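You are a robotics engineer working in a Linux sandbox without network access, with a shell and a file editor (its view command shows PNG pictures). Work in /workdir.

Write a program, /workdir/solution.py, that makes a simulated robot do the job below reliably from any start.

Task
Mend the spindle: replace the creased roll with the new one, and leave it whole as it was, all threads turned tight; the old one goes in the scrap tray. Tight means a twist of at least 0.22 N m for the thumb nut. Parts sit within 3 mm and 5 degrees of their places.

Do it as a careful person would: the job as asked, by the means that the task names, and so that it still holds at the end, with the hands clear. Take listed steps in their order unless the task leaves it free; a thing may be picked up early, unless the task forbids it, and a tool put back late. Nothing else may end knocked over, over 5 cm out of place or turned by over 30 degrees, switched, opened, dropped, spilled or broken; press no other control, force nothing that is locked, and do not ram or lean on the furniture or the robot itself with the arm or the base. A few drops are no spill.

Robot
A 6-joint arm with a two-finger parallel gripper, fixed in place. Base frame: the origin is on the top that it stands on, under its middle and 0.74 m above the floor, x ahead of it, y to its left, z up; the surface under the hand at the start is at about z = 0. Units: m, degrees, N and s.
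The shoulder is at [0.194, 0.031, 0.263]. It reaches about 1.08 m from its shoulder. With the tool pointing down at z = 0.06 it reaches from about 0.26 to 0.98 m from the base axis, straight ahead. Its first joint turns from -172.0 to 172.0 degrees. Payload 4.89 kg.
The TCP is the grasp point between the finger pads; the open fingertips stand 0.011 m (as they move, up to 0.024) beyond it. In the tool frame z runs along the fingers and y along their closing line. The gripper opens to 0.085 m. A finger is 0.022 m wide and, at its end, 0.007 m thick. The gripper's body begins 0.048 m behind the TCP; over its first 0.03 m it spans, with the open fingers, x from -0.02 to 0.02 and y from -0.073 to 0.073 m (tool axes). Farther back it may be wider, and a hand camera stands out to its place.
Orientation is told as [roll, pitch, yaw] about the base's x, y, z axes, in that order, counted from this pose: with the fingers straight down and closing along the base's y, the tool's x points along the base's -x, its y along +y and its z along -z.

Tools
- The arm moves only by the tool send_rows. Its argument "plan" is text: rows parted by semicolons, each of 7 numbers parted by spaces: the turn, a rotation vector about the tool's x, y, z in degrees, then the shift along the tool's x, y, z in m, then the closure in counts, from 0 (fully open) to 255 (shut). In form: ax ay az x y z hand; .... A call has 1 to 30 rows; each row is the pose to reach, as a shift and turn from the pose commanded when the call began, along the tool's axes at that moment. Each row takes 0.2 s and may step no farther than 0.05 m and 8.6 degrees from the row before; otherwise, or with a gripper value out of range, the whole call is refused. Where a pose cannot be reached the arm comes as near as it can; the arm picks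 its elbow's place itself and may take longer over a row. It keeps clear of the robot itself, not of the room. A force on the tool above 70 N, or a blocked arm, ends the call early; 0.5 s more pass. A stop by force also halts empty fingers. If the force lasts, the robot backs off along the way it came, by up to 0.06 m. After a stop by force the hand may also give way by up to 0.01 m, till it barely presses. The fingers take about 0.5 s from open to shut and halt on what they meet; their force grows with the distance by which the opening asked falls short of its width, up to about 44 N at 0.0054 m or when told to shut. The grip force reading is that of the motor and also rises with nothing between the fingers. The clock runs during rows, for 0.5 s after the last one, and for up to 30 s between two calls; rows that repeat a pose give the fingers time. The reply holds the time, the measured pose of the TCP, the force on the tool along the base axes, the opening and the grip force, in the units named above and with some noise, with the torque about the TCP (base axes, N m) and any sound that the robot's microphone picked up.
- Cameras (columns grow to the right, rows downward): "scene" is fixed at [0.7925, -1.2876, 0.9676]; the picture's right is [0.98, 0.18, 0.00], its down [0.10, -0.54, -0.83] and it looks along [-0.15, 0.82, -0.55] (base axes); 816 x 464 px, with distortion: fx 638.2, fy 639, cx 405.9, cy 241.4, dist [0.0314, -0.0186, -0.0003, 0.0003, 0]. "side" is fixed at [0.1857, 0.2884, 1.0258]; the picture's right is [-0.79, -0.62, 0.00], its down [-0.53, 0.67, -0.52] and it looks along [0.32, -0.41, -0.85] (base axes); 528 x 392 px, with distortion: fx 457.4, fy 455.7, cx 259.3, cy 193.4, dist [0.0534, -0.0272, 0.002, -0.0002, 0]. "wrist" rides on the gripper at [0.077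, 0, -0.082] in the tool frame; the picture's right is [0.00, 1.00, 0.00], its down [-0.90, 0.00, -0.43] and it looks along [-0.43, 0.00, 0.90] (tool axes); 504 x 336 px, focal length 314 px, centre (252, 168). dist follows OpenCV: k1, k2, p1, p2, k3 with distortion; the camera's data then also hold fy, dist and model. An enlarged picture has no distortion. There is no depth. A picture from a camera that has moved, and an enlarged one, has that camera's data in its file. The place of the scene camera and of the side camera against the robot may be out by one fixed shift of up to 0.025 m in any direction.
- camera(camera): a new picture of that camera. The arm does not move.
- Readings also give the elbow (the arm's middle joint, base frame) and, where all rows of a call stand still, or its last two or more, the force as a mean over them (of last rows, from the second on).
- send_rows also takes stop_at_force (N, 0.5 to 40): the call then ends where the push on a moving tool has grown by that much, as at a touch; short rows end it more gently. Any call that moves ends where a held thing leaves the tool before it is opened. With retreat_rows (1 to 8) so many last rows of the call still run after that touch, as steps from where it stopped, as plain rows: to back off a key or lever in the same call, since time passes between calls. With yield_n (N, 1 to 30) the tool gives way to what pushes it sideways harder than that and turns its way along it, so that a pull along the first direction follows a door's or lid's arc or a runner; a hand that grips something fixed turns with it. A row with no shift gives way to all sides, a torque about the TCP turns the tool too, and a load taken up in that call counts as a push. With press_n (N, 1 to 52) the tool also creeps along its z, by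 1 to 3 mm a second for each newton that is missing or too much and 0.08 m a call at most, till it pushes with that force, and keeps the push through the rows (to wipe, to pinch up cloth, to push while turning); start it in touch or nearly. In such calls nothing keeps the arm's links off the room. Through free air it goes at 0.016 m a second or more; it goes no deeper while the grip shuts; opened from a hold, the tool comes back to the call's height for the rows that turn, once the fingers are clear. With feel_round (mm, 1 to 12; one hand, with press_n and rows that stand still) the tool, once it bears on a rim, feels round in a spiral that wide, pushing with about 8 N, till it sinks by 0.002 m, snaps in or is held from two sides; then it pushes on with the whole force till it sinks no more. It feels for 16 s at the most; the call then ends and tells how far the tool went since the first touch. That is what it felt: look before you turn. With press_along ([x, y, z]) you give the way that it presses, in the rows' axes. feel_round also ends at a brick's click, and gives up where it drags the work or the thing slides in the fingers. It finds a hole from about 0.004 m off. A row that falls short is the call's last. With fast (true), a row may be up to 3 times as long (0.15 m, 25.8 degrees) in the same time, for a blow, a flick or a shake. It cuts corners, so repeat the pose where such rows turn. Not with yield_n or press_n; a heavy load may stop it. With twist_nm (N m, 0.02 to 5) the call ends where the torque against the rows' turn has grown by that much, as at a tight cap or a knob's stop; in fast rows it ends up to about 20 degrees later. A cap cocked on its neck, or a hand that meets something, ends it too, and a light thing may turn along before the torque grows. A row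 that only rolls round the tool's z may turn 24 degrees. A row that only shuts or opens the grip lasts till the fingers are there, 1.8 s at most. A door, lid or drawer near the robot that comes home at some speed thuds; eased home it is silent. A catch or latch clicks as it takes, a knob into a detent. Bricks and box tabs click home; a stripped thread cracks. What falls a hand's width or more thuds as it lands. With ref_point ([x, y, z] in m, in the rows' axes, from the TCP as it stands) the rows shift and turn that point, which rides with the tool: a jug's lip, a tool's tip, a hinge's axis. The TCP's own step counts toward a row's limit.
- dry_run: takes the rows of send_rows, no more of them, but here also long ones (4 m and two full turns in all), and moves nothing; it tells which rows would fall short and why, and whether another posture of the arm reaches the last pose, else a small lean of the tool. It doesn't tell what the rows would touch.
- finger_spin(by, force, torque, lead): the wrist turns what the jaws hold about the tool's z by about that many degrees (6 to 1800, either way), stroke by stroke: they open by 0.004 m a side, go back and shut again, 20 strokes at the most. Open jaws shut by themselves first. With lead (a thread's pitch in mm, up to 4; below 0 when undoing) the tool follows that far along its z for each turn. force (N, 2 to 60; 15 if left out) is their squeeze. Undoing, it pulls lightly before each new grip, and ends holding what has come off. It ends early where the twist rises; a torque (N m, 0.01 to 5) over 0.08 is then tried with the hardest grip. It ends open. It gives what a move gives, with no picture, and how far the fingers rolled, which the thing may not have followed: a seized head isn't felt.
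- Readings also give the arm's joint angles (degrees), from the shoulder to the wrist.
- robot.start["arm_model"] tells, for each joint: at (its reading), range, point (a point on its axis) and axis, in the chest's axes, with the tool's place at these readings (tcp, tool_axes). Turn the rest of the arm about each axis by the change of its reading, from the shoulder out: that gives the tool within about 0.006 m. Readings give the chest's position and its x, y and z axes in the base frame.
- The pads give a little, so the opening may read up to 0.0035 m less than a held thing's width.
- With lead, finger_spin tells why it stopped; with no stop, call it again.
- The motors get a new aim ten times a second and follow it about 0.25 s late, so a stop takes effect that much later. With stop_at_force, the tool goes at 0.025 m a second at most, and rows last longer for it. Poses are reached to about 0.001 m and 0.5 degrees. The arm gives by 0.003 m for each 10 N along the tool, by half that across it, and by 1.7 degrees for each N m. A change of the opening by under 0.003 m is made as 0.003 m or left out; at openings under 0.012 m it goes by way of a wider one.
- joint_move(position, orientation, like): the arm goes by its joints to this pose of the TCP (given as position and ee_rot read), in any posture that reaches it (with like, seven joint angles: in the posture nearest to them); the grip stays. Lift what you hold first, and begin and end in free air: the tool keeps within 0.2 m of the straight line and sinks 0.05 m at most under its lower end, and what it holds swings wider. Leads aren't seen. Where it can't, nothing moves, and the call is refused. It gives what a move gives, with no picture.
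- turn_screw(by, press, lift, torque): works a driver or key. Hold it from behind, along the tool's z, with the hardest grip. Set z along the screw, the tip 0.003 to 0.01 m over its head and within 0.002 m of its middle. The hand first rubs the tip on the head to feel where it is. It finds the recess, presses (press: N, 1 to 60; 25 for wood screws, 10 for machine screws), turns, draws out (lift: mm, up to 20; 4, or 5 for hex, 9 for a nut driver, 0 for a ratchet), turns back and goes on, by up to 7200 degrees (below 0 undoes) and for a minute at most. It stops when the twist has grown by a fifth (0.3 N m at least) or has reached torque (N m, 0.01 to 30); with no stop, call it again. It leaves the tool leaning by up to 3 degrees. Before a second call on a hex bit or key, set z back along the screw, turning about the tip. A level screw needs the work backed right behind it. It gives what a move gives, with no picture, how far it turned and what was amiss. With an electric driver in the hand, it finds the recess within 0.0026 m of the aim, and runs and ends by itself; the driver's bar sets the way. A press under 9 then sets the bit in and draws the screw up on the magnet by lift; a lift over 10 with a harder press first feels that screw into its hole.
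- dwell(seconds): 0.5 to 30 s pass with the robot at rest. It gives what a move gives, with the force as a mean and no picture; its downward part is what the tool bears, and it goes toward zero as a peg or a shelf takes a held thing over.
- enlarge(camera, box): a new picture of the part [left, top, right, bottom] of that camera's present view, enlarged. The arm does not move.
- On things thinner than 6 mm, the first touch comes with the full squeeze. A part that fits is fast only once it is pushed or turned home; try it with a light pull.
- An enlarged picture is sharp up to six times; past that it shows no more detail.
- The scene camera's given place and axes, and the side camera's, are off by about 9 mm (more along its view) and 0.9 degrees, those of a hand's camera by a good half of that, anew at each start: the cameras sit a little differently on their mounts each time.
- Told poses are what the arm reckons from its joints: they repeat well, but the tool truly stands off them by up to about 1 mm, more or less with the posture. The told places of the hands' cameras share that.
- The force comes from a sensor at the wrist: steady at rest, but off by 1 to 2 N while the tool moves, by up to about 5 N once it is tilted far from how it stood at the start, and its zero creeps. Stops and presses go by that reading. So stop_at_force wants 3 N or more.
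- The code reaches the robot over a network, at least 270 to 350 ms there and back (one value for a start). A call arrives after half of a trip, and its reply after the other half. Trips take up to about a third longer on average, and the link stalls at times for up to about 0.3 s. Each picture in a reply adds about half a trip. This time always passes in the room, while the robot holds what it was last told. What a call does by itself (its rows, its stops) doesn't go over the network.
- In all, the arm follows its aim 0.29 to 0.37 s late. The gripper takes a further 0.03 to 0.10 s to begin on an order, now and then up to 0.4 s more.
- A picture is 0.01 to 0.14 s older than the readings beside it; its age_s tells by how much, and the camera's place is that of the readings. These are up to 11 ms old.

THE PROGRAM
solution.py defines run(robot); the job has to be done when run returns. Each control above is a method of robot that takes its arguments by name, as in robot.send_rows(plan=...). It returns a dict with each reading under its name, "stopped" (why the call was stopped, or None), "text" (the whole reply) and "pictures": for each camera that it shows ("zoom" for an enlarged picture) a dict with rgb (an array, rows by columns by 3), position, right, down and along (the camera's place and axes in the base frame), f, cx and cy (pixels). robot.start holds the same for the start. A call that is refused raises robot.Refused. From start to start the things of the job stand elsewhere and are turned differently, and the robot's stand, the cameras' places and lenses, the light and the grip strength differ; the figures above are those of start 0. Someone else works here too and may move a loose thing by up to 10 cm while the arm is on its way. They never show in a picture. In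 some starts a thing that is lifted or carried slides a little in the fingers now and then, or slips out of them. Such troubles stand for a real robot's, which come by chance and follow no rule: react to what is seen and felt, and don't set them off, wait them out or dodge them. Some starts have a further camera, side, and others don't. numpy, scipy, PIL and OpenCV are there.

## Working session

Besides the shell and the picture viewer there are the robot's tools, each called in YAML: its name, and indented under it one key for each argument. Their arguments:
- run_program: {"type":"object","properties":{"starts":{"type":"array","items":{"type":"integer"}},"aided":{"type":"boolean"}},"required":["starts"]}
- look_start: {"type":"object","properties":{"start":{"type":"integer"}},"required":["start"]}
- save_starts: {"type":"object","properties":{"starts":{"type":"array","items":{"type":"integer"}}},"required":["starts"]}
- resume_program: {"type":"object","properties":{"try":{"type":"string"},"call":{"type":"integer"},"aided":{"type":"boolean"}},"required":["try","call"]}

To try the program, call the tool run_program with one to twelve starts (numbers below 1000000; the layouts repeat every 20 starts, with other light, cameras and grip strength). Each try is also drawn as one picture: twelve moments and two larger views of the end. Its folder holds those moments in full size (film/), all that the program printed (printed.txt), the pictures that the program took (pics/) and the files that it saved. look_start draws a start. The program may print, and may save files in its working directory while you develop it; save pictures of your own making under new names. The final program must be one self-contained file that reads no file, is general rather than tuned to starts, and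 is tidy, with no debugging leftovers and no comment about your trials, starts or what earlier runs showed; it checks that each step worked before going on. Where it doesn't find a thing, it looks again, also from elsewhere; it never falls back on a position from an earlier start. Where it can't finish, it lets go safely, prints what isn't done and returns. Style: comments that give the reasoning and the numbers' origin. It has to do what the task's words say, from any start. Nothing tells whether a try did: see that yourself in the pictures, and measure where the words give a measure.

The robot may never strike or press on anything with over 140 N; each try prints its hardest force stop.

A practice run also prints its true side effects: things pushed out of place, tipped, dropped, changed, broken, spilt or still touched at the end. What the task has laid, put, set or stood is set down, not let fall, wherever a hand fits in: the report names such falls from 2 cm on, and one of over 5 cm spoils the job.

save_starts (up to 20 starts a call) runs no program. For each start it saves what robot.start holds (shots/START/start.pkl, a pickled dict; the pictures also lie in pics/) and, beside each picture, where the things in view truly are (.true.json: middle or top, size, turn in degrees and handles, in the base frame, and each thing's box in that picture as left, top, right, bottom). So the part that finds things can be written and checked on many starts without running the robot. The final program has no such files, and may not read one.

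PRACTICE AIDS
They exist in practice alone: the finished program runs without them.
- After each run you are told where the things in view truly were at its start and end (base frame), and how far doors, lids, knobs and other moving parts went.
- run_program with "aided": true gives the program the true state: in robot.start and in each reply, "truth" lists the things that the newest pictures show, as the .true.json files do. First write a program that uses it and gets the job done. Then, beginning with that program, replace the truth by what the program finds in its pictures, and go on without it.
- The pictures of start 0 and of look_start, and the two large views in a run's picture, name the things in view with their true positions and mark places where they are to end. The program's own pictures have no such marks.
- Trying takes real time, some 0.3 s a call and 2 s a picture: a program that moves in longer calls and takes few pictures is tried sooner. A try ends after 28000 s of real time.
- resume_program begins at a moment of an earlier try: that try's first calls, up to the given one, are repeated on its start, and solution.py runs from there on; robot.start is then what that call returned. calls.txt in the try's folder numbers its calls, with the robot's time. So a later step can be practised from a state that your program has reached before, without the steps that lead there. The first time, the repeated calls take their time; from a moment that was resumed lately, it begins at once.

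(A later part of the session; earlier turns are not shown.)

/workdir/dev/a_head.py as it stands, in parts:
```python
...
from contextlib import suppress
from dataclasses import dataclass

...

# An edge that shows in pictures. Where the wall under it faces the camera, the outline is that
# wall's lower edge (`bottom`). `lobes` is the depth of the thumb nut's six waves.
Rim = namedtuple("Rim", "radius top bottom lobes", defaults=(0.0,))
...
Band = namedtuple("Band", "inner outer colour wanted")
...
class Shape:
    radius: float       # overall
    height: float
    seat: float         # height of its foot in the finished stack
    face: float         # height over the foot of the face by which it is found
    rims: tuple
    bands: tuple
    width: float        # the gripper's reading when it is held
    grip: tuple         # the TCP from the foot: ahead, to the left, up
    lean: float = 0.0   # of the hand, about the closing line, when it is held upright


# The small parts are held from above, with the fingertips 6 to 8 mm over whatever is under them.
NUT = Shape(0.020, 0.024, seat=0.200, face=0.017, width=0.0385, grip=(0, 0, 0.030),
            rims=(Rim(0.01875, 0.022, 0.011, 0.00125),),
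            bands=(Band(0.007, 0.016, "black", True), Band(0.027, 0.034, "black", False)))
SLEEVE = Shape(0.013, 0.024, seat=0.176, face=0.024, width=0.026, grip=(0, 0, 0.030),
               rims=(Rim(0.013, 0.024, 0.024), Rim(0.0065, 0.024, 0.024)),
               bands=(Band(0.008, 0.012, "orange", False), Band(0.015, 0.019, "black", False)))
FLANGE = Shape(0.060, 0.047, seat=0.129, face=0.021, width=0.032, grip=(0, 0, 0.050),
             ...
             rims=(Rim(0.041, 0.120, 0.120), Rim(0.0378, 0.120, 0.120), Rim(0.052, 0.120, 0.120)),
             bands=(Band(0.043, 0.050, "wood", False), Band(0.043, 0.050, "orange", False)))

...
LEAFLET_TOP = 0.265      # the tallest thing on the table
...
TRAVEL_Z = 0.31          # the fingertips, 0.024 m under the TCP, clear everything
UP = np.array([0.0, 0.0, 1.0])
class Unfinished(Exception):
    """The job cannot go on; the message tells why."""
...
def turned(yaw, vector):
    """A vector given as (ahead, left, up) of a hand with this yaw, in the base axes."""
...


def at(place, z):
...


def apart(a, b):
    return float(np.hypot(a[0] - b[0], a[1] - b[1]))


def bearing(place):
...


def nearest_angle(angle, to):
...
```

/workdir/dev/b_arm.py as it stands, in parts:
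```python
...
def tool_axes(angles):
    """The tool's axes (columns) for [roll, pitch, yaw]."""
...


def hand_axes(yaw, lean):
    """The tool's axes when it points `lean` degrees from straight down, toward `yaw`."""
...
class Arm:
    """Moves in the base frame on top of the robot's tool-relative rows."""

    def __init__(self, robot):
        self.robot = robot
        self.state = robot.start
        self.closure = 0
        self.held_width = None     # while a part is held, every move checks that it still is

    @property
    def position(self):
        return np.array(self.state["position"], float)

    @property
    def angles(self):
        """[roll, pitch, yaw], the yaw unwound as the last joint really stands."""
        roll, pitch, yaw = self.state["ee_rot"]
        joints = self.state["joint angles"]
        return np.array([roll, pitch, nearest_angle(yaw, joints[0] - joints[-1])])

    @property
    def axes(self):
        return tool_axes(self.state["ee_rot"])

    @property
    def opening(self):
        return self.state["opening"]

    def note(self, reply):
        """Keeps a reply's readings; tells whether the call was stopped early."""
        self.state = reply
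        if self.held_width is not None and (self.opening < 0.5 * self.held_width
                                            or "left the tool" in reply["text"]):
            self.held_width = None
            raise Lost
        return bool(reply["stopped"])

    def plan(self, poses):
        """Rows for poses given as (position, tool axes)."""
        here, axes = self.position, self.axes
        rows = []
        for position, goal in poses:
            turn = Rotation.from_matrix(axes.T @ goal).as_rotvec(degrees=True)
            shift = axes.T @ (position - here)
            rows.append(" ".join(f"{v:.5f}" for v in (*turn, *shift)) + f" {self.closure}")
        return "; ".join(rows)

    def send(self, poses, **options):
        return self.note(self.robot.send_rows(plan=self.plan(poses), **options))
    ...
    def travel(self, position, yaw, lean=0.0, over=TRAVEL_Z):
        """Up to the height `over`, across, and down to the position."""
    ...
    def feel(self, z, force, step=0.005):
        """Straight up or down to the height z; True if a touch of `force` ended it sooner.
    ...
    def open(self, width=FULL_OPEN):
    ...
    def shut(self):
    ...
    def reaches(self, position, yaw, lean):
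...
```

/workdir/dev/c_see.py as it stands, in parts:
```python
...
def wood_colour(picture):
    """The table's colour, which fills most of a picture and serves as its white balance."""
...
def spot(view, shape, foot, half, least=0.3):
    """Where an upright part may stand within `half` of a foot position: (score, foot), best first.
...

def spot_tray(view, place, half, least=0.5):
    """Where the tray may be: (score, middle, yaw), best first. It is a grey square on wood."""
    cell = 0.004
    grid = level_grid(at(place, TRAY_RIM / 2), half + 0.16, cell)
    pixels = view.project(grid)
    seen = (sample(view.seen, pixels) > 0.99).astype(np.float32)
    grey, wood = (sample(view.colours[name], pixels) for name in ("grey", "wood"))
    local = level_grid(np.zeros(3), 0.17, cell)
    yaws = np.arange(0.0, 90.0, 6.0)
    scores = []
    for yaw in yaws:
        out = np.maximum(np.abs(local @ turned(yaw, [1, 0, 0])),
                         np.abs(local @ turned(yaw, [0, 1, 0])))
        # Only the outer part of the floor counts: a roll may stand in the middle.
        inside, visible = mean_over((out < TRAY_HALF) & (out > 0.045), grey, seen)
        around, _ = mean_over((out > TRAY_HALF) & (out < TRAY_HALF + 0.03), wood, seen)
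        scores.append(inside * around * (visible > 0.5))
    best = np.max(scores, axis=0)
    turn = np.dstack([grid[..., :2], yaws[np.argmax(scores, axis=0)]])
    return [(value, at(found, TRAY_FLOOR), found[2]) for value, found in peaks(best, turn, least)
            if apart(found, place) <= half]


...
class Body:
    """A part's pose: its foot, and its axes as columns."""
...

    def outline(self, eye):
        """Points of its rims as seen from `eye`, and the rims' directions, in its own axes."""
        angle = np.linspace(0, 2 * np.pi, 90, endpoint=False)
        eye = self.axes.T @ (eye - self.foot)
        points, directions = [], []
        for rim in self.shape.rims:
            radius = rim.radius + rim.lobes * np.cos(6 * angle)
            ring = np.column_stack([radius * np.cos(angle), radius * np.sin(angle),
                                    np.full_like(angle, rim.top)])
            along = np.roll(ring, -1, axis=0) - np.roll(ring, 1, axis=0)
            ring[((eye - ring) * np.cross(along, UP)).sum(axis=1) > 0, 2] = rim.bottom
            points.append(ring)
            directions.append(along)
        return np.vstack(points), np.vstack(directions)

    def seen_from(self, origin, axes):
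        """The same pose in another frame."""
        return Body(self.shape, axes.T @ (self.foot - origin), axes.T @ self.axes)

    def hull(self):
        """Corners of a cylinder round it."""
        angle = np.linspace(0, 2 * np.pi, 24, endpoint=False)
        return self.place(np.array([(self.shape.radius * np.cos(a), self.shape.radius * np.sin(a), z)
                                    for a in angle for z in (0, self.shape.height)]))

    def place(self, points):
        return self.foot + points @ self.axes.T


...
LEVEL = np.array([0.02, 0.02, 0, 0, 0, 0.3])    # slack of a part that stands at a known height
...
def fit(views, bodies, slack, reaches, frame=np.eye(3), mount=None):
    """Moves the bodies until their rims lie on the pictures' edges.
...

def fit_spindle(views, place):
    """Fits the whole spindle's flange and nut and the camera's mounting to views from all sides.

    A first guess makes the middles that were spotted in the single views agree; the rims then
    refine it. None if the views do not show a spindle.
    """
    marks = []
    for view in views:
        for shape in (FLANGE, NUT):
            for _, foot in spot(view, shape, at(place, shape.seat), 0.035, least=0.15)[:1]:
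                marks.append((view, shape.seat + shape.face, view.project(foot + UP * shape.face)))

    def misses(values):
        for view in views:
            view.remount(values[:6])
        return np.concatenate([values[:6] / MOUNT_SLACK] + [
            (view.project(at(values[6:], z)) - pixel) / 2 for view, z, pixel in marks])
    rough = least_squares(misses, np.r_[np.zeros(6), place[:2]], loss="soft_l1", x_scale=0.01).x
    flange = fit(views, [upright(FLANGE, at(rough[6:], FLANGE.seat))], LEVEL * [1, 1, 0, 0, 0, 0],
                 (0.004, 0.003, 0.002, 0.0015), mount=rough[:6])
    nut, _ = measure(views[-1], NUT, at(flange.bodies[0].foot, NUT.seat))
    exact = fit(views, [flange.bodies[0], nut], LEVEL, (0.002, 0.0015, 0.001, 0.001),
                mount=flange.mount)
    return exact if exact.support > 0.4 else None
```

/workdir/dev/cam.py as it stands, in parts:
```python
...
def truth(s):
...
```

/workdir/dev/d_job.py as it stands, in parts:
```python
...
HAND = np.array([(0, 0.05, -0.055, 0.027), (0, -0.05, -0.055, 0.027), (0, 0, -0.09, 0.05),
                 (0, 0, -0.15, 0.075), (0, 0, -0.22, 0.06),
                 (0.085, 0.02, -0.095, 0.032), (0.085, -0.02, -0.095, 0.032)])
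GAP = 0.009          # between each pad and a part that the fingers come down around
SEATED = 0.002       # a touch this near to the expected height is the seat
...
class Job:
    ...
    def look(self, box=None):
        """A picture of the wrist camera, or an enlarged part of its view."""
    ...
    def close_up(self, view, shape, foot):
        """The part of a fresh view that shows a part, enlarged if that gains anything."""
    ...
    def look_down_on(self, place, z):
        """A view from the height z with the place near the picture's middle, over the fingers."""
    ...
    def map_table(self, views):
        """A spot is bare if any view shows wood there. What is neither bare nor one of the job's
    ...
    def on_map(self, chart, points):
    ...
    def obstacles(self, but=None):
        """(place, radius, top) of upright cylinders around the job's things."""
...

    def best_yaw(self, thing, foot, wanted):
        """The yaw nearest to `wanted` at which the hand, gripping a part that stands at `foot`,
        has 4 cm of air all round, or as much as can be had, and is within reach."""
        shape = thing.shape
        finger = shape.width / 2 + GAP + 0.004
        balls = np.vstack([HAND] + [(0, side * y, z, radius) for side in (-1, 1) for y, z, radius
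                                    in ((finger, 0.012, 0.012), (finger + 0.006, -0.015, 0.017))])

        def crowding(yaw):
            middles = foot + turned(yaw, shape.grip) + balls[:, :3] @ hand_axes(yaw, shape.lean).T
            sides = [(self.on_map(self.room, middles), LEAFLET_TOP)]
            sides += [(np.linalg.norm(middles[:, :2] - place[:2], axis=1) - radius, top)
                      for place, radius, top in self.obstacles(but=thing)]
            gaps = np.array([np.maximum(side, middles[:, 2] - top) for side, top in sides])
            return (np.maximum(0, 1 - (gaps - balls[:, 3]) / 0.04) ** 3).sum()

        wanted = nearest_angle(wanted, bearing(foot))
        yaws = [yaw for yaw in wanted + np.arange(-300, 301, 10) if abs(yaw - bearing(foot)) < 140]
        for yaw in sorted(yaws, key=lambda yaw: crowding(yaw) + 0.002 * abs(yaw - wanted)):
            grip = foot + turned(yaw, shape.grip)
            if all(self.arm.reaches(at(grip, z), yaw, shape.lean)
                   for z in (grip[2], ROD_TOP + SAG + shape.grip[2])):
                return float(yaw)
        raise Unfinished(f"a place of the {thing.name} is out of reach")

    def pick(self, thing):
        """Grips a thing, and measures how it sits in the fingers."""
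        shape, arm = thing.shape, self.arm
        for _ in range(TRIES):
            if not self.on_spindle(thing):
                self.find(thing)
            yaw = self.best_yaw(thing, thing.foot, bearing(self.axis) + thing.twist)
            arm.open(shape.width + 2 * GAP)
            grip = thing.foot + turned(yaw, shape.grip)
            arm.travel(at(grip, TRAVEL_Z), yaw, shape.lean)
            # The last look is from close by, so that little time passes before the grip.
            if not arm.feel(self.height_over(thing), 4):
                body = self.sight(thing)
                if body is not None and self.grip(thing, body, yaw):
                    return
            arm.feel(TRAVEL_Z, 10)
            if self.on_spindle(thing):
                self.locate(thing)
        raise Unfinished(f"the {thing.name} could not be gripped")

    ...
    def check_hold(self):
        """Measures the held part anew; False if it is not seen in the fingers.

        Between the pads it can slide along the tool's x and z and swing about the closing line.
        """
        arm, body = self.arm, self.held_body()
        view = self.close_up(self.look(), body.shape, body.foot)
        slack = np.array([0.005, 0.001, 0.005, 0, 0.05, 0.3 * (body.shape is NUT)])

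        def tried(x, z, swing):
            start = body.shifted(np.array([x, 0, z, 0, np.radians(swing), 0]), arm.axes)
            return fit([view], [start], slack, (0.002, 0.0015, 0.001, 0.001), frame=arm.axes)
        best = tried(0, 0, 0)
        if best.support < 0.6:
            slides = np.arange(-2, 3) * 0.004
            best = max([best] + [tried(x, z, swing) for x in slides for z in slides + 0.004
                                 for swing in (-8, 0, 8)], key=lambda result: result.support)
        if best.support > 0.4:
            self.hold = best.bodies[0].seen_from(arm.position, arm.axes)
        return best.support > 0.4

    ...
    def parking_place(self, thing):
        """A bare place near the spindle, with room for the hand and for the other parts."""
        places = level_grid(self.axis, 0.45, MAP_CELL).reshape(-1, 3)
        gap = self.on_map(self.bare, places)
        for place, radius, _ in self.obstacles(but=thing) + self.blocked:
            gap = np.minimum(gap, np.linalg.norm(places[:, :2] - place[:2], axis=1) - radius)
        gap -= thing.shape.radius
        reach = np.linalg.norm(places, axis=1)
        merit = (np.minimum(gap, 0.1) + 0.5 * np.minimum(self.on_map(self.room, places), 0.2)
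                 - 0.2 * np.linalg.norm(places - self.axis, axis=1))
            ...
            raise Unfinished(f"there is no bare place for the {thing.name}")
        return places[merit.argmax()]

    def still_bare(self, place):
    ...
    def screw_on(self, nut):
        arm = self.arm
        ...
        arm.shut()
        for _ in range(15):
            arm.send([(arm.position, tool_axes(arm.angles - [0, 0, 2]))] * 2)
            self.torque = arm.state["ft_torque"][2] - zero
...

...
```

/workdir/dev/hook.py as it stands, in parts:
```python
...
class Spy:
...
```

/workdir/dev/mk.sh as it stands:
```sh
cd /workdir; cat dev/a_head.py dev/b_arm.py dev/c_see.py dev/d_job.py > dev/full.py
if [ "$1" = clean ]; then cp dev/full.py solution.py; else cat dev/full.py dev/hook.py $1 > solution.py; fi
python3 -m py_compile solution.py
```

View /workdir/m.png

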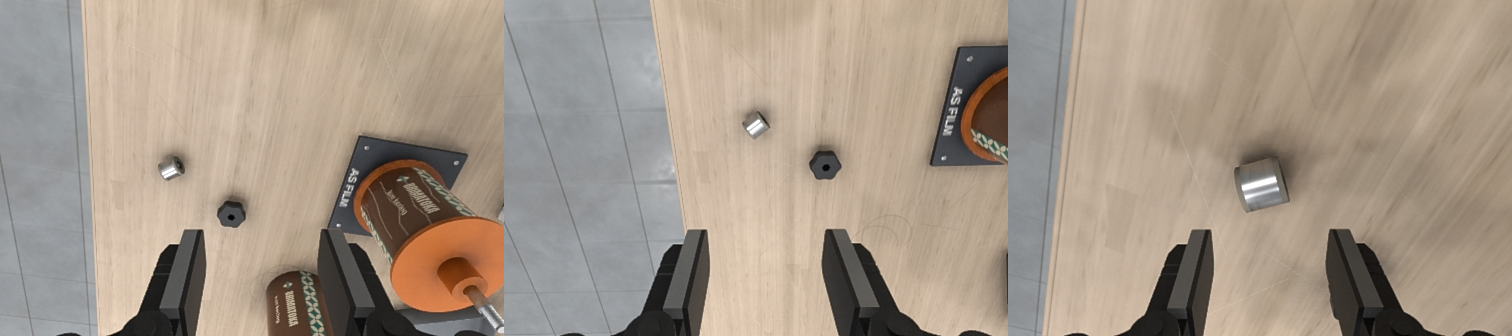

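```bash
cd /workdir; python3 - <<'EOF'
import sys; sys.path.insert(0,'dev')
from cam import start
print({(tuple(start(s)["arm_model"]["point"][0]),round(start(s)["chest position"][2],2)) for s in range(20)})

p='dev/a_head.py'; s=open(p).read()
s=s.replace('''# An edge that shows in pictures. Where the wall under it faces the camera, the outline is that
# wall's lower edge (`bottom`). `lobes` is the depth of the thumb nut's six waves.''','''# A cylinder whose outline shows in pictures; with top = bottom it is a plain circle. `lobes` is
# the depth of the thumb nut's six waves.''')
s=s.replace('''    lean: float = 0.0   # of the hand, about the closing line, when it is held upright
''','''    lean: float = 0.0   # of the hand, about the closing line, when it is held upright
    falls: tuple = ()   # other ways in which it rests: (tilt, height of its middle)
    solid: tuple = ()   # the rims that show then
''')
s=s.replace('''Band(0.027, 0.034, "black", False)))''','''Band(0.027, 0.034, "black", False)),
            falls=((90, 0.0188), (180, 0.012)),
            solid=(Rim(0.01875, 0.022, 0.011, 0.00125), Rim(0.011, 0.011, 0.0)))''')
s=s.replace('''Band(0.015, 0.019, "black", False)))''','''Band(0.015, 0.019, "black", False)),
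               falls=((90, 0.013),), solid=(Rim(0.013, 0.024, 0.0),))''')
s=s.replace('''Band(0.043, 0.050, "orange", False)))''','''Band(0.043, 0.050, "orange", False)),
             falls=((90, 0.052),), solid=(Rim(0.052, 0.120, 0.0),))''')
s=s.replace('from dataclasses import dataclass','from dataclasses import dataclass, replace')
open(p,'w').write(s)

p='dev/b_arm.py'; s=open(p).read()
s=s.replace('''        self.state = reply
        if self.held_width''','''        self.state = reply
        if "leant on something" in reply["text"]:
            raise Unfinished("the arm has met something")
        if self.held_width''')
s+='''
    def wrist(self, position, axes):
        """Points along the wrist and the forearm's end at a pose of the TCP.

        From the arm's model: the last two axes cross 0.242 m behind the TCP, 0.134 m to the left
        of the arm's plane; the third last lies 0.1 m from there, level, and is 0.127 m long.
        """
        start = self.robot.start
        base = np.add(start["chest position"], start["arm_model"]["point"][0])
        last = position - 0.242 * axes[:, 2]
        plane = bearing(last - base) - np.degrees(np.arcsin(0.134 / max(apart(last, base), 0.134)))
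        left = turned(plane, [0, 1, 0])
        bend = last + 0.1 * unit(np.cross(left, axes[:, 2]))
        end = bend - 0.127 * left
        forearm = unit(base + 0.25 * UP - end)      # as flat as it ever lies
        return np.array([last, *np.linspace(bend, end, 4), end + 0.06 * forearm])
'''
open(p,'w').write(s)
p='dev/a_head.py'; s=open(p).read()
s=s.replace('''def apart(a, b):''','''def unit(vector):
    return vector / np.linalg.norm(vector)


def apart(a, b):''')
open(p,'w').write(s)

p='dev/c_see.py'; s=open(p).read()
a=s.index('    def outline(self, eye):'); b=s.index('    def seen_from(')
s=s[:a]+'''    @property
    def tilt(self):
        return float(np.degrees(np.arccos(np.clip(self.axes[2, 2], -1, 1))))

    @property
    def middle(self):
        return self.foot + self.shape.height / 2 * self.axes[:, 2]

    def outline(self, eye):
        """Points of its outline as seen from `eye`, and their directions, in its own axes.

        A rim is outline where just one of its wall and its end faces the eye; the wall is where
        it turns away from the eye.
        """
        angle = np.linspace(0, 2 * np.pi, 90, endpoint=False)
        eye = self.axes.T @ (eye - self.foot)
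        points, directions = [], []
        for rim in self.shape.solid if self.tilt > 45 else self.shape.rims:
            radius = rim.radius + rim.lobes * np.cos(6 * angle)
            ring = np.column_stack([radius * np.cos(angle), radius * np.sin(angle), 0 * angle])
            along = np.roll(ring, -1, axis=0) - np.roll(ring, 1, axis=0)
            facing = ((eye - ring) * np.cross(along, UP)).sum(axis=1) > 0
            for z, end_facing in ((rim.top, eye[2] > rim.top), (rim.bottom, eye[2] < rim.bottom)):
                points.append(ring[facing != end_facing] + z * UP)
                directions.append(along[facing != end_facing])
            if self.tilt > 45:
                for z in np.arange(rim.bottom, rim.top, rim.radius / 15)[1:]:
                    points.append(ring[facing != np.roll(facing, 1)] + z * UP)
                    directions.append(np.tile(0.01 * UP, (len(points[-1]), 1)))
        return np.vstack(points), np.vstack(directions)

'''+s[b:]
a=s.index('    def hull(self):'); b=s.index('    def place(self, points):')
s=s[:a]+s[b:]
s=s.replace('''def spot_tray(view''','''def spot_lump(view, shape, foot, half):
    """Like spot, for a part that may lie anyhow: something of its size with wood all round."""
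    size = 1.15 * shape.radius
    lump = replace(shape, radius=size, face=shape.radius, rims=(),
                   bands=(Band(0, size, "wood", False), Band(size, size + 0.015, "wood", True)))
    return spot(view, lump, foot, half, least=0.45)


def spot_tray(view''')
s=s.replace('''def fit_spindle(''','''def measure_fallen(views, shape, foot):
    """The best of the other ways in which a part may rest over `foot`, and its support."""
    reach = 0.002 + 0.1 * shape.radius
    fits = []
    for tilt, height in shape.falls:
        for heading in range(0, 360, 15):
            # Spun by 30 degrees, a lying nut rests on two lobes.
            axes = Rotation.from_euler("zyz", [30, tilt, heading], degrees=True).as_matrix()
            body = Body(shape, at(foot, height) - shape.height / 2 * axes[:, 2], axes)
            fits.append(fit(views, [body], LEVEL, (reach, reach, 0.002, 0.001)))
    best = max(fits, key=lambda result: result.support)
    return best.bodies[0], best.support


def fit_spindle(''')
open(p,'w').write(s)

p='dev/d_job.py'; s=open(p).read()
a=s.index('    def best_yaw(self'); b=s.index('    def pick(self, thing):')
s=s[:a]+'''    def crowding(self, thing, position, yaw, lean):
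        """0 if hand and wrist have 4 cm of air all round at a pose, 1 for each ball that touches.

        The force sensor feels nothing above the hand, so a wrist that would touch is ruled out.
        """
        axes = hand_axes(yaw, lean)
        finger = thing.shape.width / 2 + GAP + 0.004
        hand = np.vstack([HAND] + [(0, side * y, z, radius) for side in (-1, 1) for y, z, radius
                                   in ((finger, 0.012, 0.012), (finger + 0.006, -0.015, 0.017))])
        wrist = self.arm.wrist(position, axes)
        middles = np.vstack([wrist, position + hand[:, :3] @ axes.T])
        radii = np.r_[[WRIST_RADIUS] * len(wrist), hand[:, 3]]
        gaps = np.array([np.maximum(np.linalg.norm(middles[:, :2] - place[:2], axis=1) - radius,
                                    middles[:, 2] - top) - radii
                         for place, radius, top in self.obstacles(but=thing) + [TABLE]])
        if gaps[:, :len(wrist)].min() < 0:
            return np.inf
        # What the map does not know is mostly mere floor, so it never counts as more than a touch.
        unknown = np.maximum(self.on_map(self.room, middles), middles[:, 2] - LEAFLET_TOP) - radii
        gaps = np.vstack([gaps[:-1], np.maximum(unknown, 0)])
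        return float((np.maximum(0, 1 - gaps / 0.04) ** 3).sum())

    def roomiest(self, thing, poses, wanted):
        """Of poses (position, yaw, lean) within reach, the least crowded; among equals, the one
        whose yaw is nearest to `wanted`."""
        costs = [self.crowding(thing, *pose) + 0.002 * abs(pose[1] - wanted) for pose in poses]
        for k in np.argsort(costs):
            position, yaw, lean = poses[k]
            if np.isfinite(costs[k]) and all(self.arm.reaches(at(position, z), yaw, lean)
                                             for z in (position[2], TRAVEL_Z + 0.05)):
                return poses[k]
        raise Unfinished(f"the arm has no room at a place of the {thing.name}")

    def best_yaw(self, thing, foot, wanted):
        """The yaw at which to hold a part that stands at `foot`. The last joint turns by 175
        degrees either way from the arm's own bearing, of which 140 are used."""
        wanted = nearest_angle(wanted, bearing(foot))
        poses = [(foot + turned(yaw, thing.shape.grip), yaw, thing.shape.lean)
                 for yaw in wanted + np.arange(-300, 301, 10) if abs(yaw - bearing(foot)) < 140]
        return self.roomiest(thing, poses, wanted)[1]

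'''+s[b:]
s=s.replace('''GAP = 0.009 ''','''WRIST_RADIUS = 0.06
TABLE = (np.zeros(3), 2.0, 0.0)      # as an obstacle
GAP = 0.009 ''')
s=s.replace('''        return places[merit.argmax()]
''','''        best = np.argsort(-merit)[:300]
        costs = [0.05 * self.crowding(thing, places[k] + turned(bearing(places[k]), thing.shape.grip),
                                      bearing(places[k]), thing.shape.lean) - merit[k] for k in best]
        return places[best[np.argmin(costs)]]
''')
s=s.replace('''        slack = np.array([0.005, 0.001, 0.005, 0, 0.05,''','''        slack = np.array([0.005, 0.001, 0.005, 0.015, 0.05,''')
s=s.replace('''            best = max([best] + [tried(x, z, swing) for x in slides for z in slides + 0.004
                                 for swing in (-8, 0, 8)], key=lambda result: result.support)
''','''            slid = max((tried(x, z, swing) for x in slides for z in slides + 0.004
                        for swing in (-8, 0, 8)), key=lambda result: result.support)
            if slid.support > best.support + 0.15:     # among so many, some fit a little by chance
                best = slid
''')
s=s.replace('''        for _ in range(15):
            arm.send([(arm.position, tool_axes(arm.angles - [0, 0, 2]))] * 2)''','''        for _ in range(30):
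            arm.send([(arm.position, tool_axes(arm.angles - [0, 0, 1]))] * 2)''')
open(p,'w').write(s)
EOF
cat > dev/x2.py <<'EOF'

def job_from_truth(robot,axis,tray,tray_yaw,mount):
    spy=Spy(robot); j=Job(spy); spy.job=j; arm=j.arm
    j.axis=at(axis,0); j.tray=at(tray,0.004); j.tray_yaw=tray_yaw; j.mount=np.array(mount)/1e3
    arm.open(0.06)
    views=[]
    for reach,turn in ((0.36,-25),(0.62,-22),(0.66,8),(0.3,-45),(0.5,-45),(0.3,10)):
        yaw=bearing(j.axis)+turn; arm.travel(turned(yaw,[reach,0,0.42]),yaw); views.append(j.look())
    j.wood=wood_colour(views[0].picture)
    for t in j.things:
        c=spy.truth[t.name]["centre"]; t.foot=np.array(c)-UP*t.shape.height/2
    j.map_table(views)
    return spy,j,arm
def topple(spy,j,name,yaw,l1=-60,l2=30,yaw2=None,drop=0):
    arm=j.arm; c=np.array(spy.truth[name]["centre"]); z=hand_axes(yaw,l1)[:,2]
    T=at(c,max(0.013,c[2]-0.004)); P=T-0.0237*z
    arm.open(0.058); arm.travel(at(P,0.1),yaw,l1); arm.feel(P[2],4); arm.shut(); w=arm.opening
    yaw2=yaw if yaw2 is None else yaw2
    arm.travel(at(T,0.05)-0.0237*hand_axes(yaw2,l2)[:,2],yaw2,l2,over=0.1)
    if not drop: arm.feel(0.015,4,0.002)
    arm.open(0.058); arm.feel(0.1,8)
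    j.look_down_on(c,0.31); t=spy.truth[name]; print(name,"w",w,t["centre"],t["yaw"],t["tilt"],"pic",spy.n)
    c=np.array(t["centre"])
    for d in (0,90):
        arm.travel(at(c,0.09),bearing(c)+d,over=0.09); v=j.look(); j.close_up(v,NUT,at(c,0))
def run(robot):
    spy,j,arm=job_from_truth(robot,(0.5944,-0.1835),(0.947,-0.209),-9,[2.9,-6,6.2,8,2.5,0.5])
    topple(spy,j,"brake sleeve",-50)
    topple(spy,j,"thumb nut",-50)
    topple(spy,j,"thumb nut",-50)
EOF
sh dev/mk.sh dev/x2.py
```

```text
{((0.06, 0.0, 0.0), 0.26)}
```

resume_program:
  try: "017_start46"
  call: 82
  aided: true

```text
start 46: the program ran to its end; ended at 505 s after 61 calls; force stops 0; side effects: none; picture: runs/022_start46/film.png
truly, at the start (base frame, m): lower flange middle [0.594, -0.184, 0.041], turned -45.0 degrees; new roll middle [0.668, -0.419, 0.06], turned -77.0 degrees; upper flange middle [0.594, -0.184, 0.153], turned -45.0 degrees; brake sleeve middle [0.594, -0.184, 0.188], turned -45.0 degrees; thumb nut middle [0.594, -0.184, 0.212], turned -45.0 degrees; creased roll middle [0.594, -0.184, 0.085], turned -45.0 degrees; film scrap top [0.947, -0.209, 0.004], turned -9.0 degrees
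truly, at the end (base frame, m): 
brake sleeve w 0.0256 [0.404, -0.268, 0.013] 42.0 90 pic 23
thumb nut w 0.0384 [0.496, -0.378, 0.019] 41.0 90 pic 39
thumb nut w 0.0376 [0.494, -0.378, 0.012] 85.0 180 pic 55
```

```bash
cd /workdir; cat dev/mk.sh; cat dev/a_head.py; cat dev/b_arm.py
```

```text
cd /workdir; cat dev/a_head.py dev/b_arm.py dev/c_see.py dev/d_job.py > dev/full.py
if [ "$1" = clean ]; then cp dev/full.py solution.py; else cat dev/full.py dev/hook.py $1 > solution.py; fi
python3 -m py_compile solution.py
"""Replace the creased roll on the film spindle.

The stack, from the base up, is: lower flange, roll, upper flange, brake sleeve, thumb nut.
The top three are taken off and parked on bare table, the rolls are exchanged, and the stack is
rebuilt. Loose things may be moved or may shift in the fingers, so each is looked at just before
it is gripped, while it is held, and after it is let go.

Units: m, degrees, N. A part's "foot" is the middle of its underside.
"""
from collections import namedtuple
from contextlib import suppress
from dataclasses import dataclass, replace

import cv2
import numpy as np
from scipy.optimize import least_squares
from scipy.spatial.transform import Rotation

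# ---------------------------------------------------------------------------------------------
# The parts. Radii and heights were measured in calibrated close-up pictures and by touch.
# ---------------------------------------------------------------------------------------------

# A cylinder whose outline shows in pictures; with top = bottom it is a plain circle. `lobes` is
# the depth of the thumb nut's six waves.
Rim = namedtuple("Rim", "radius top bottom lobes", defaults=(0.0,))

# A ring on a part's face, from above, that has (or must not have) a colour of View.colours.
Band = namedtuple("Band", "inner outer colour wanted")


@dataclass(frozen=True)
class Shape:
    radius: float       # overall
    height: float
    seat: float         # height of its foot in the finished stack
    face: float         # height over the foot of the face by which it is found
    rims: tuple
    bands: tuple
    width: float        # the gripper's reading when it is held
    grip: tuple         # the TCP from the foot: ahead, to the left, up
    lean: float = 0.0   # of the hand, about the closing line, when it is held upright
    falls: tuple = ()   # other ways in which it rests: (tilt, height of its middle)
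    solid: tuple = ()   # the rims that show then


# The small parts are held from above, with the fingertips 6 to 8 mm over whatever is under them.
NUT = Shape(0.020, 0.024, seat=0.200, face=0.017, width=0.0385, grip=(0, 0, 0.030),
            rims=(Rim(0.01875, 0.022, 0.011, 0.00125),),
            bands=(Band(0.007, 0.016, "black", True), Band(0.027, 0.034, "black", False)),
            falls=((90, 0.0188), (180, 0.012)),
            solid=(Rim(0.01875, 0.022, 0.011, 0.00125), Rim(0.011, 0.011, 0.0)))
SLEEVE = Shape(0.013, 0.024, seat=0.176, face=0.024, width=0.026, grip=(0, 0, 0.030),
               rims=(Rim(0.013, 0.024, 0.024), Rim(0.0065, 0.024, 0.024)),
               bands=(Band(0.008, 0.012, "orange", False), Band(0.015, 0.019, "black", False)),
               falls=((90, 0.013),), solid=(Rim(0.013, 0.024, 0.0),))
FLANGE = Shape(0.060, 0.047, seat=0.129, face=0.021, width=0.032, grip=(0, 0, 0.050),
               rims=(Rim(0.0597, 0.021, 0.016), Rim(0.016, 0.047, 0.047),
                     Rim(0.0065, 0.047, 0.047)),
               bands=(Band(0.035, 0.056, "orange", True), Band(0.065, 0.080, "orange", False)))
# A roll is wider than the jaws open, so it is pinched by its 14 mm wall. The rod stands 71 mm
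# over a seated roll, just where an upright hand has its knuckles; leant back by 35 degrees about
# the closing line, the hand passes beside the rod and the pads still lie along the wall.
ROLL = Shape(0.052, 0.120, seat=0.025, face=0.120, width=0.0167, grip=(-0.0065, 0.0435, 0.123),
             lean=35.0,
             rims=(Rim(0.041, 0.120, 0.120), Rim(0.0378, 0.120, 0.120), Rim(0.052, 0.120, 0.120)),
             bands=(Band(0.043, 0.050, "wood", False), Band(0.043, 0.050, "orange", False)),
             falls=((90, 0.052),), solid=(Rim(0.052, 0.120, 0.0),))

ROD_TOP = 0.216
ROD_RADIUS = 0.006
PLATE_RADIUS = 0.106     # half the diagonal of the spindle's 0.15 m base plate
TRAY_HALF = 0.085        # outside; it is 0.164 m square inside
TRAY_FLOOR = 0.004
TRAY_RIM = 0.036
LEAFLET_TOP = 0.265      # the tallest thing on the table
PITCH_MM = 1.5           # M10 thread, about six turns long
NUT_START = 0.209        # the nut's foot where it rests on the thread's first turn
TIGHT = 0.22             # N m, from the task
TORQUE = 0.4             # N m aimed at: the nut then holds about 0.35, a safe margin over TIGHT

TRAVEL_Z = 0.31          # the fingertips, 0.024 m under the TCP, clear everything
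UP = np.array([0.0, 0.0, 1.0])


class Unfinished(Exception):
    """The job cannot go on; the message tells why."""


class Lost(Exception):
    """The held part has left the fingers."""


def turned(yaw, vector):
    """A vector given as (ahead, left, up) of a hand with this yaw, in the base axes."""
    return Rotation.from_euler("z", yaw, degrees=True).apply(np.asarray(vector, float))


def at(place, z):
    return np.array([place[0], place[1], z])


def unit(vector):
    return vector / np.linalg.norm(vector)


def apart(a, b):
    return float(np.hypot(a[0] - b[0], a[1] - b[1]))


def bearing(place):
    return float(np.degrees(np.arctan2(place[1], place[0])))


def nearest_angle(angle, to):
    return to + (angle - to + 180.0) % 360.0 - 180.0


# ---------------------------------------------------------------------------------------------
# The arm
# ---------------------------------------------------------------------------------------------

FULL_OPEN = 0.085


def tool_axes(angles):
    """The tool's axes (columns) for [roll, pitch, yaw]."""
    return Rotation.from_euler("xyz", angles, degrees=True).as_matrix() @ np.diag([-1.0, 1, -1])


def hand_axes(yaw, lean):
    """The tool's axes when it points `lean` degrees from straight down, toward `yaw`."""
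    return tool_axes([0.0, -lean, yaw])


def fingertip(opening):
    """How far the fingertips stand beyond the TCP (found by touching the table)."""
    return float(np.interp(opening, [0.014, 0.026, 0.039, 0.055, 0.085],
                           [0.0244, 0.0237, 0.0225, 0.020, 0.011]))


class Arm:
    """Moves in the base frame on top of the robot's tool-relative rows."""

    def __init__(self, robot):
        self.robot = robot
        self.state = robot.start
        self.closure = 0
        self.held_width = None     # while a part is held, every move checks that it still is

    @property
    def position(self):
        return np.array(self.state["position"], float)

    @property
    def angles(self):
        """[roll, pitch, yaw], the yaw unwound as the last joint really stands."""
        roll, pitch, yaw = self.state["ee_rot"]
        joints = self.state["joint angles"]
        return np.array([roll, pitch, nearest_angle(yaw, joints[0] - joints[-1])])

    @property
    def axes(self):
        return tool_axes(self.state["ee_rot"])

    @property
    def opening(self):
        return self.state["opening"]

    def note(self, reply):
        """Keeps a reply's readings; tells whether the call was stopped early."""
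        self.state = reply
        if "leant on something" in reply["text"]:
            raise Unfinished("the arm has met something")
        if self.held_width is not None and (self.opening < 0.5 * self.held_width
                                            or "left the tool" in reply["text"]):
            self.held_width = None
            raise Lost
        return bool(reply["stopped"])

    def plan(self, poses):
        """Rows for poses given as (position, tool axes)."""
        here, axes = self.position, self.axes
        rows = []
        for position, goal in poses:
            turn = Rotation.from_matrix(axes.T @ goal).as_rotvec(degrees=True)
            shift = axes.T @ (position - here)
            rows.append(" ".join(f"{v:.5f}" for v in (*turn, *shift)) + f" {self.closure}")
        return "; ".join(rows)

    def send(self, poses, **options):
        return self.note(self.robot.send_rows(plan=self.plan(poses), **options))

    def stand(self, rows=2, **options):
        return self.send([(self.position, self.axes)] * rows, **options)

    def follow(self, corners):
        """Through free air by straight legs; corners are (position, yaw, lean).

        Rows step 0.04 m or 7.5 degrees at most, and the first and last two are shorter.
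        """
        path = np.array([np.r_[self.position, self.angles]]
                        + [np.r_[position, 0.0, -lean, yaw] for position, yaw, lean in corners])
        legs = np.diff(path, axis=0)
        lengths = np.maximum(np.linalg.norm(legs[:, :3], axis=1) / 0.04,
                             np.linalg.norm(legs[:, 3:], axis=1) / 7.5)
        marks = np.r_[0.0, np.cumsum(lengths + 1e-6)]
        count = int(marks[-1]) + 3
        steps = np.minimum(3, np.minimum(np.arange(count) + 1, count - np.arange(count)))
        along = np.cumsum(steps) / steps.sum() * marks[-1]
        rows = np.column_stack([np.interp(along, marks, column) for column in path.T])
        for first in range(0, count, 30):
            if self.send([(row[:3], tool_axes(row[3:])) for row in rows[first:first + 30]]):
                raise Unfinished(f"the arm was stopped on its way ({self.state['stopped']})")

    def travel(self, position, yaw, lean=0.0, over=TRAVEL_Z):
        """Up to the height `over`, across, and down to the position."""
        here = self.position
        self.follow([(at(here, max(over, here[2])), self.angles[2], -self.angles[1]),
                     (at(position, max(over, position[2])), yaw, lean), (position, yaw, lean)])

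    def settle(self, position, yaw, lean):
        """Trims the pose: a move ends up to 1 mm and 0.5 degrees off."""
        for _ in range(3):
            if (np.linalg.norm(position - self.position) < 0.0007
                    and np.abs(self.angles - [0, -lean, yaw]).max() < 0.5):
                break
            self.follow([(position, yaw, lean)])

    def feel(self, z, force, step=0.005):
        """Straight up or down to the height z; True if a touch of `force` ended it sooner.

        A stop takes effect 0.3 s late and the arm gives 3 mm for 10 N, so a touch grows by about
        25 N more with steps of 5 mm, and by 10 N with steps of 2 mm.
        """
        while True:
            rise = z - self.position[2]
            count = int(abs(rise) / step) + 1
            poses = [(self.position + UP * rise * (k + 1) / count, self.axes)
                     for k in range(min(count, 30))]
            if self.send(poses, stop_at_force=force):
                return True
            if count <= 30:
                return False

    def open(self, width=FULL_OPEN):
        self.held_width = None
        self.closure = int(round(255 * (1 - min(width, FULL_OPEN) / FULL_OPEN)))
        self.stand()

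    def shut(self):
        self.closure = 255
        self.stand(3)

    def reaches(self, position, yaw, lean):
        reply = self.robot.dry_run(plan=self.plan([(position, hand_axes(yaw, lean))]))
        return "every row is in reach" in reply["text"]



    def wrist(self, position, axes):
        """Points along the wrist and the forearm's end at a pose of the TCP.

        From the arm's model: the last two axes cross 0.242 m behind the TCP, 0.134 m to the left
        of the arm's plane; the third last lies 0.1 m from there, level, and is 0.127 m long.
        """
        start = self.robot.start
        base = np.add(start["chest position"], start["arm_model"]["point"][0])
        last = position - 0.242 * axes[:, 2]
        plane = bearing(last - base) - np.degrees(np.arcsin(0.134 / max(apart(last, base), 0.134)))
        left = turned(plane, [0, 1, 0])
        bend = last + 0.1 * unit(np.cross(left, axes[:, 2]))
        end = bend - 0.127 * left
        forearm = unit(base + 0.25 * UP - end)      # as flat as it ever lies
        return np.array([last, *np.linspace(bend, end, 4), end + 0.06 * forearm])
```

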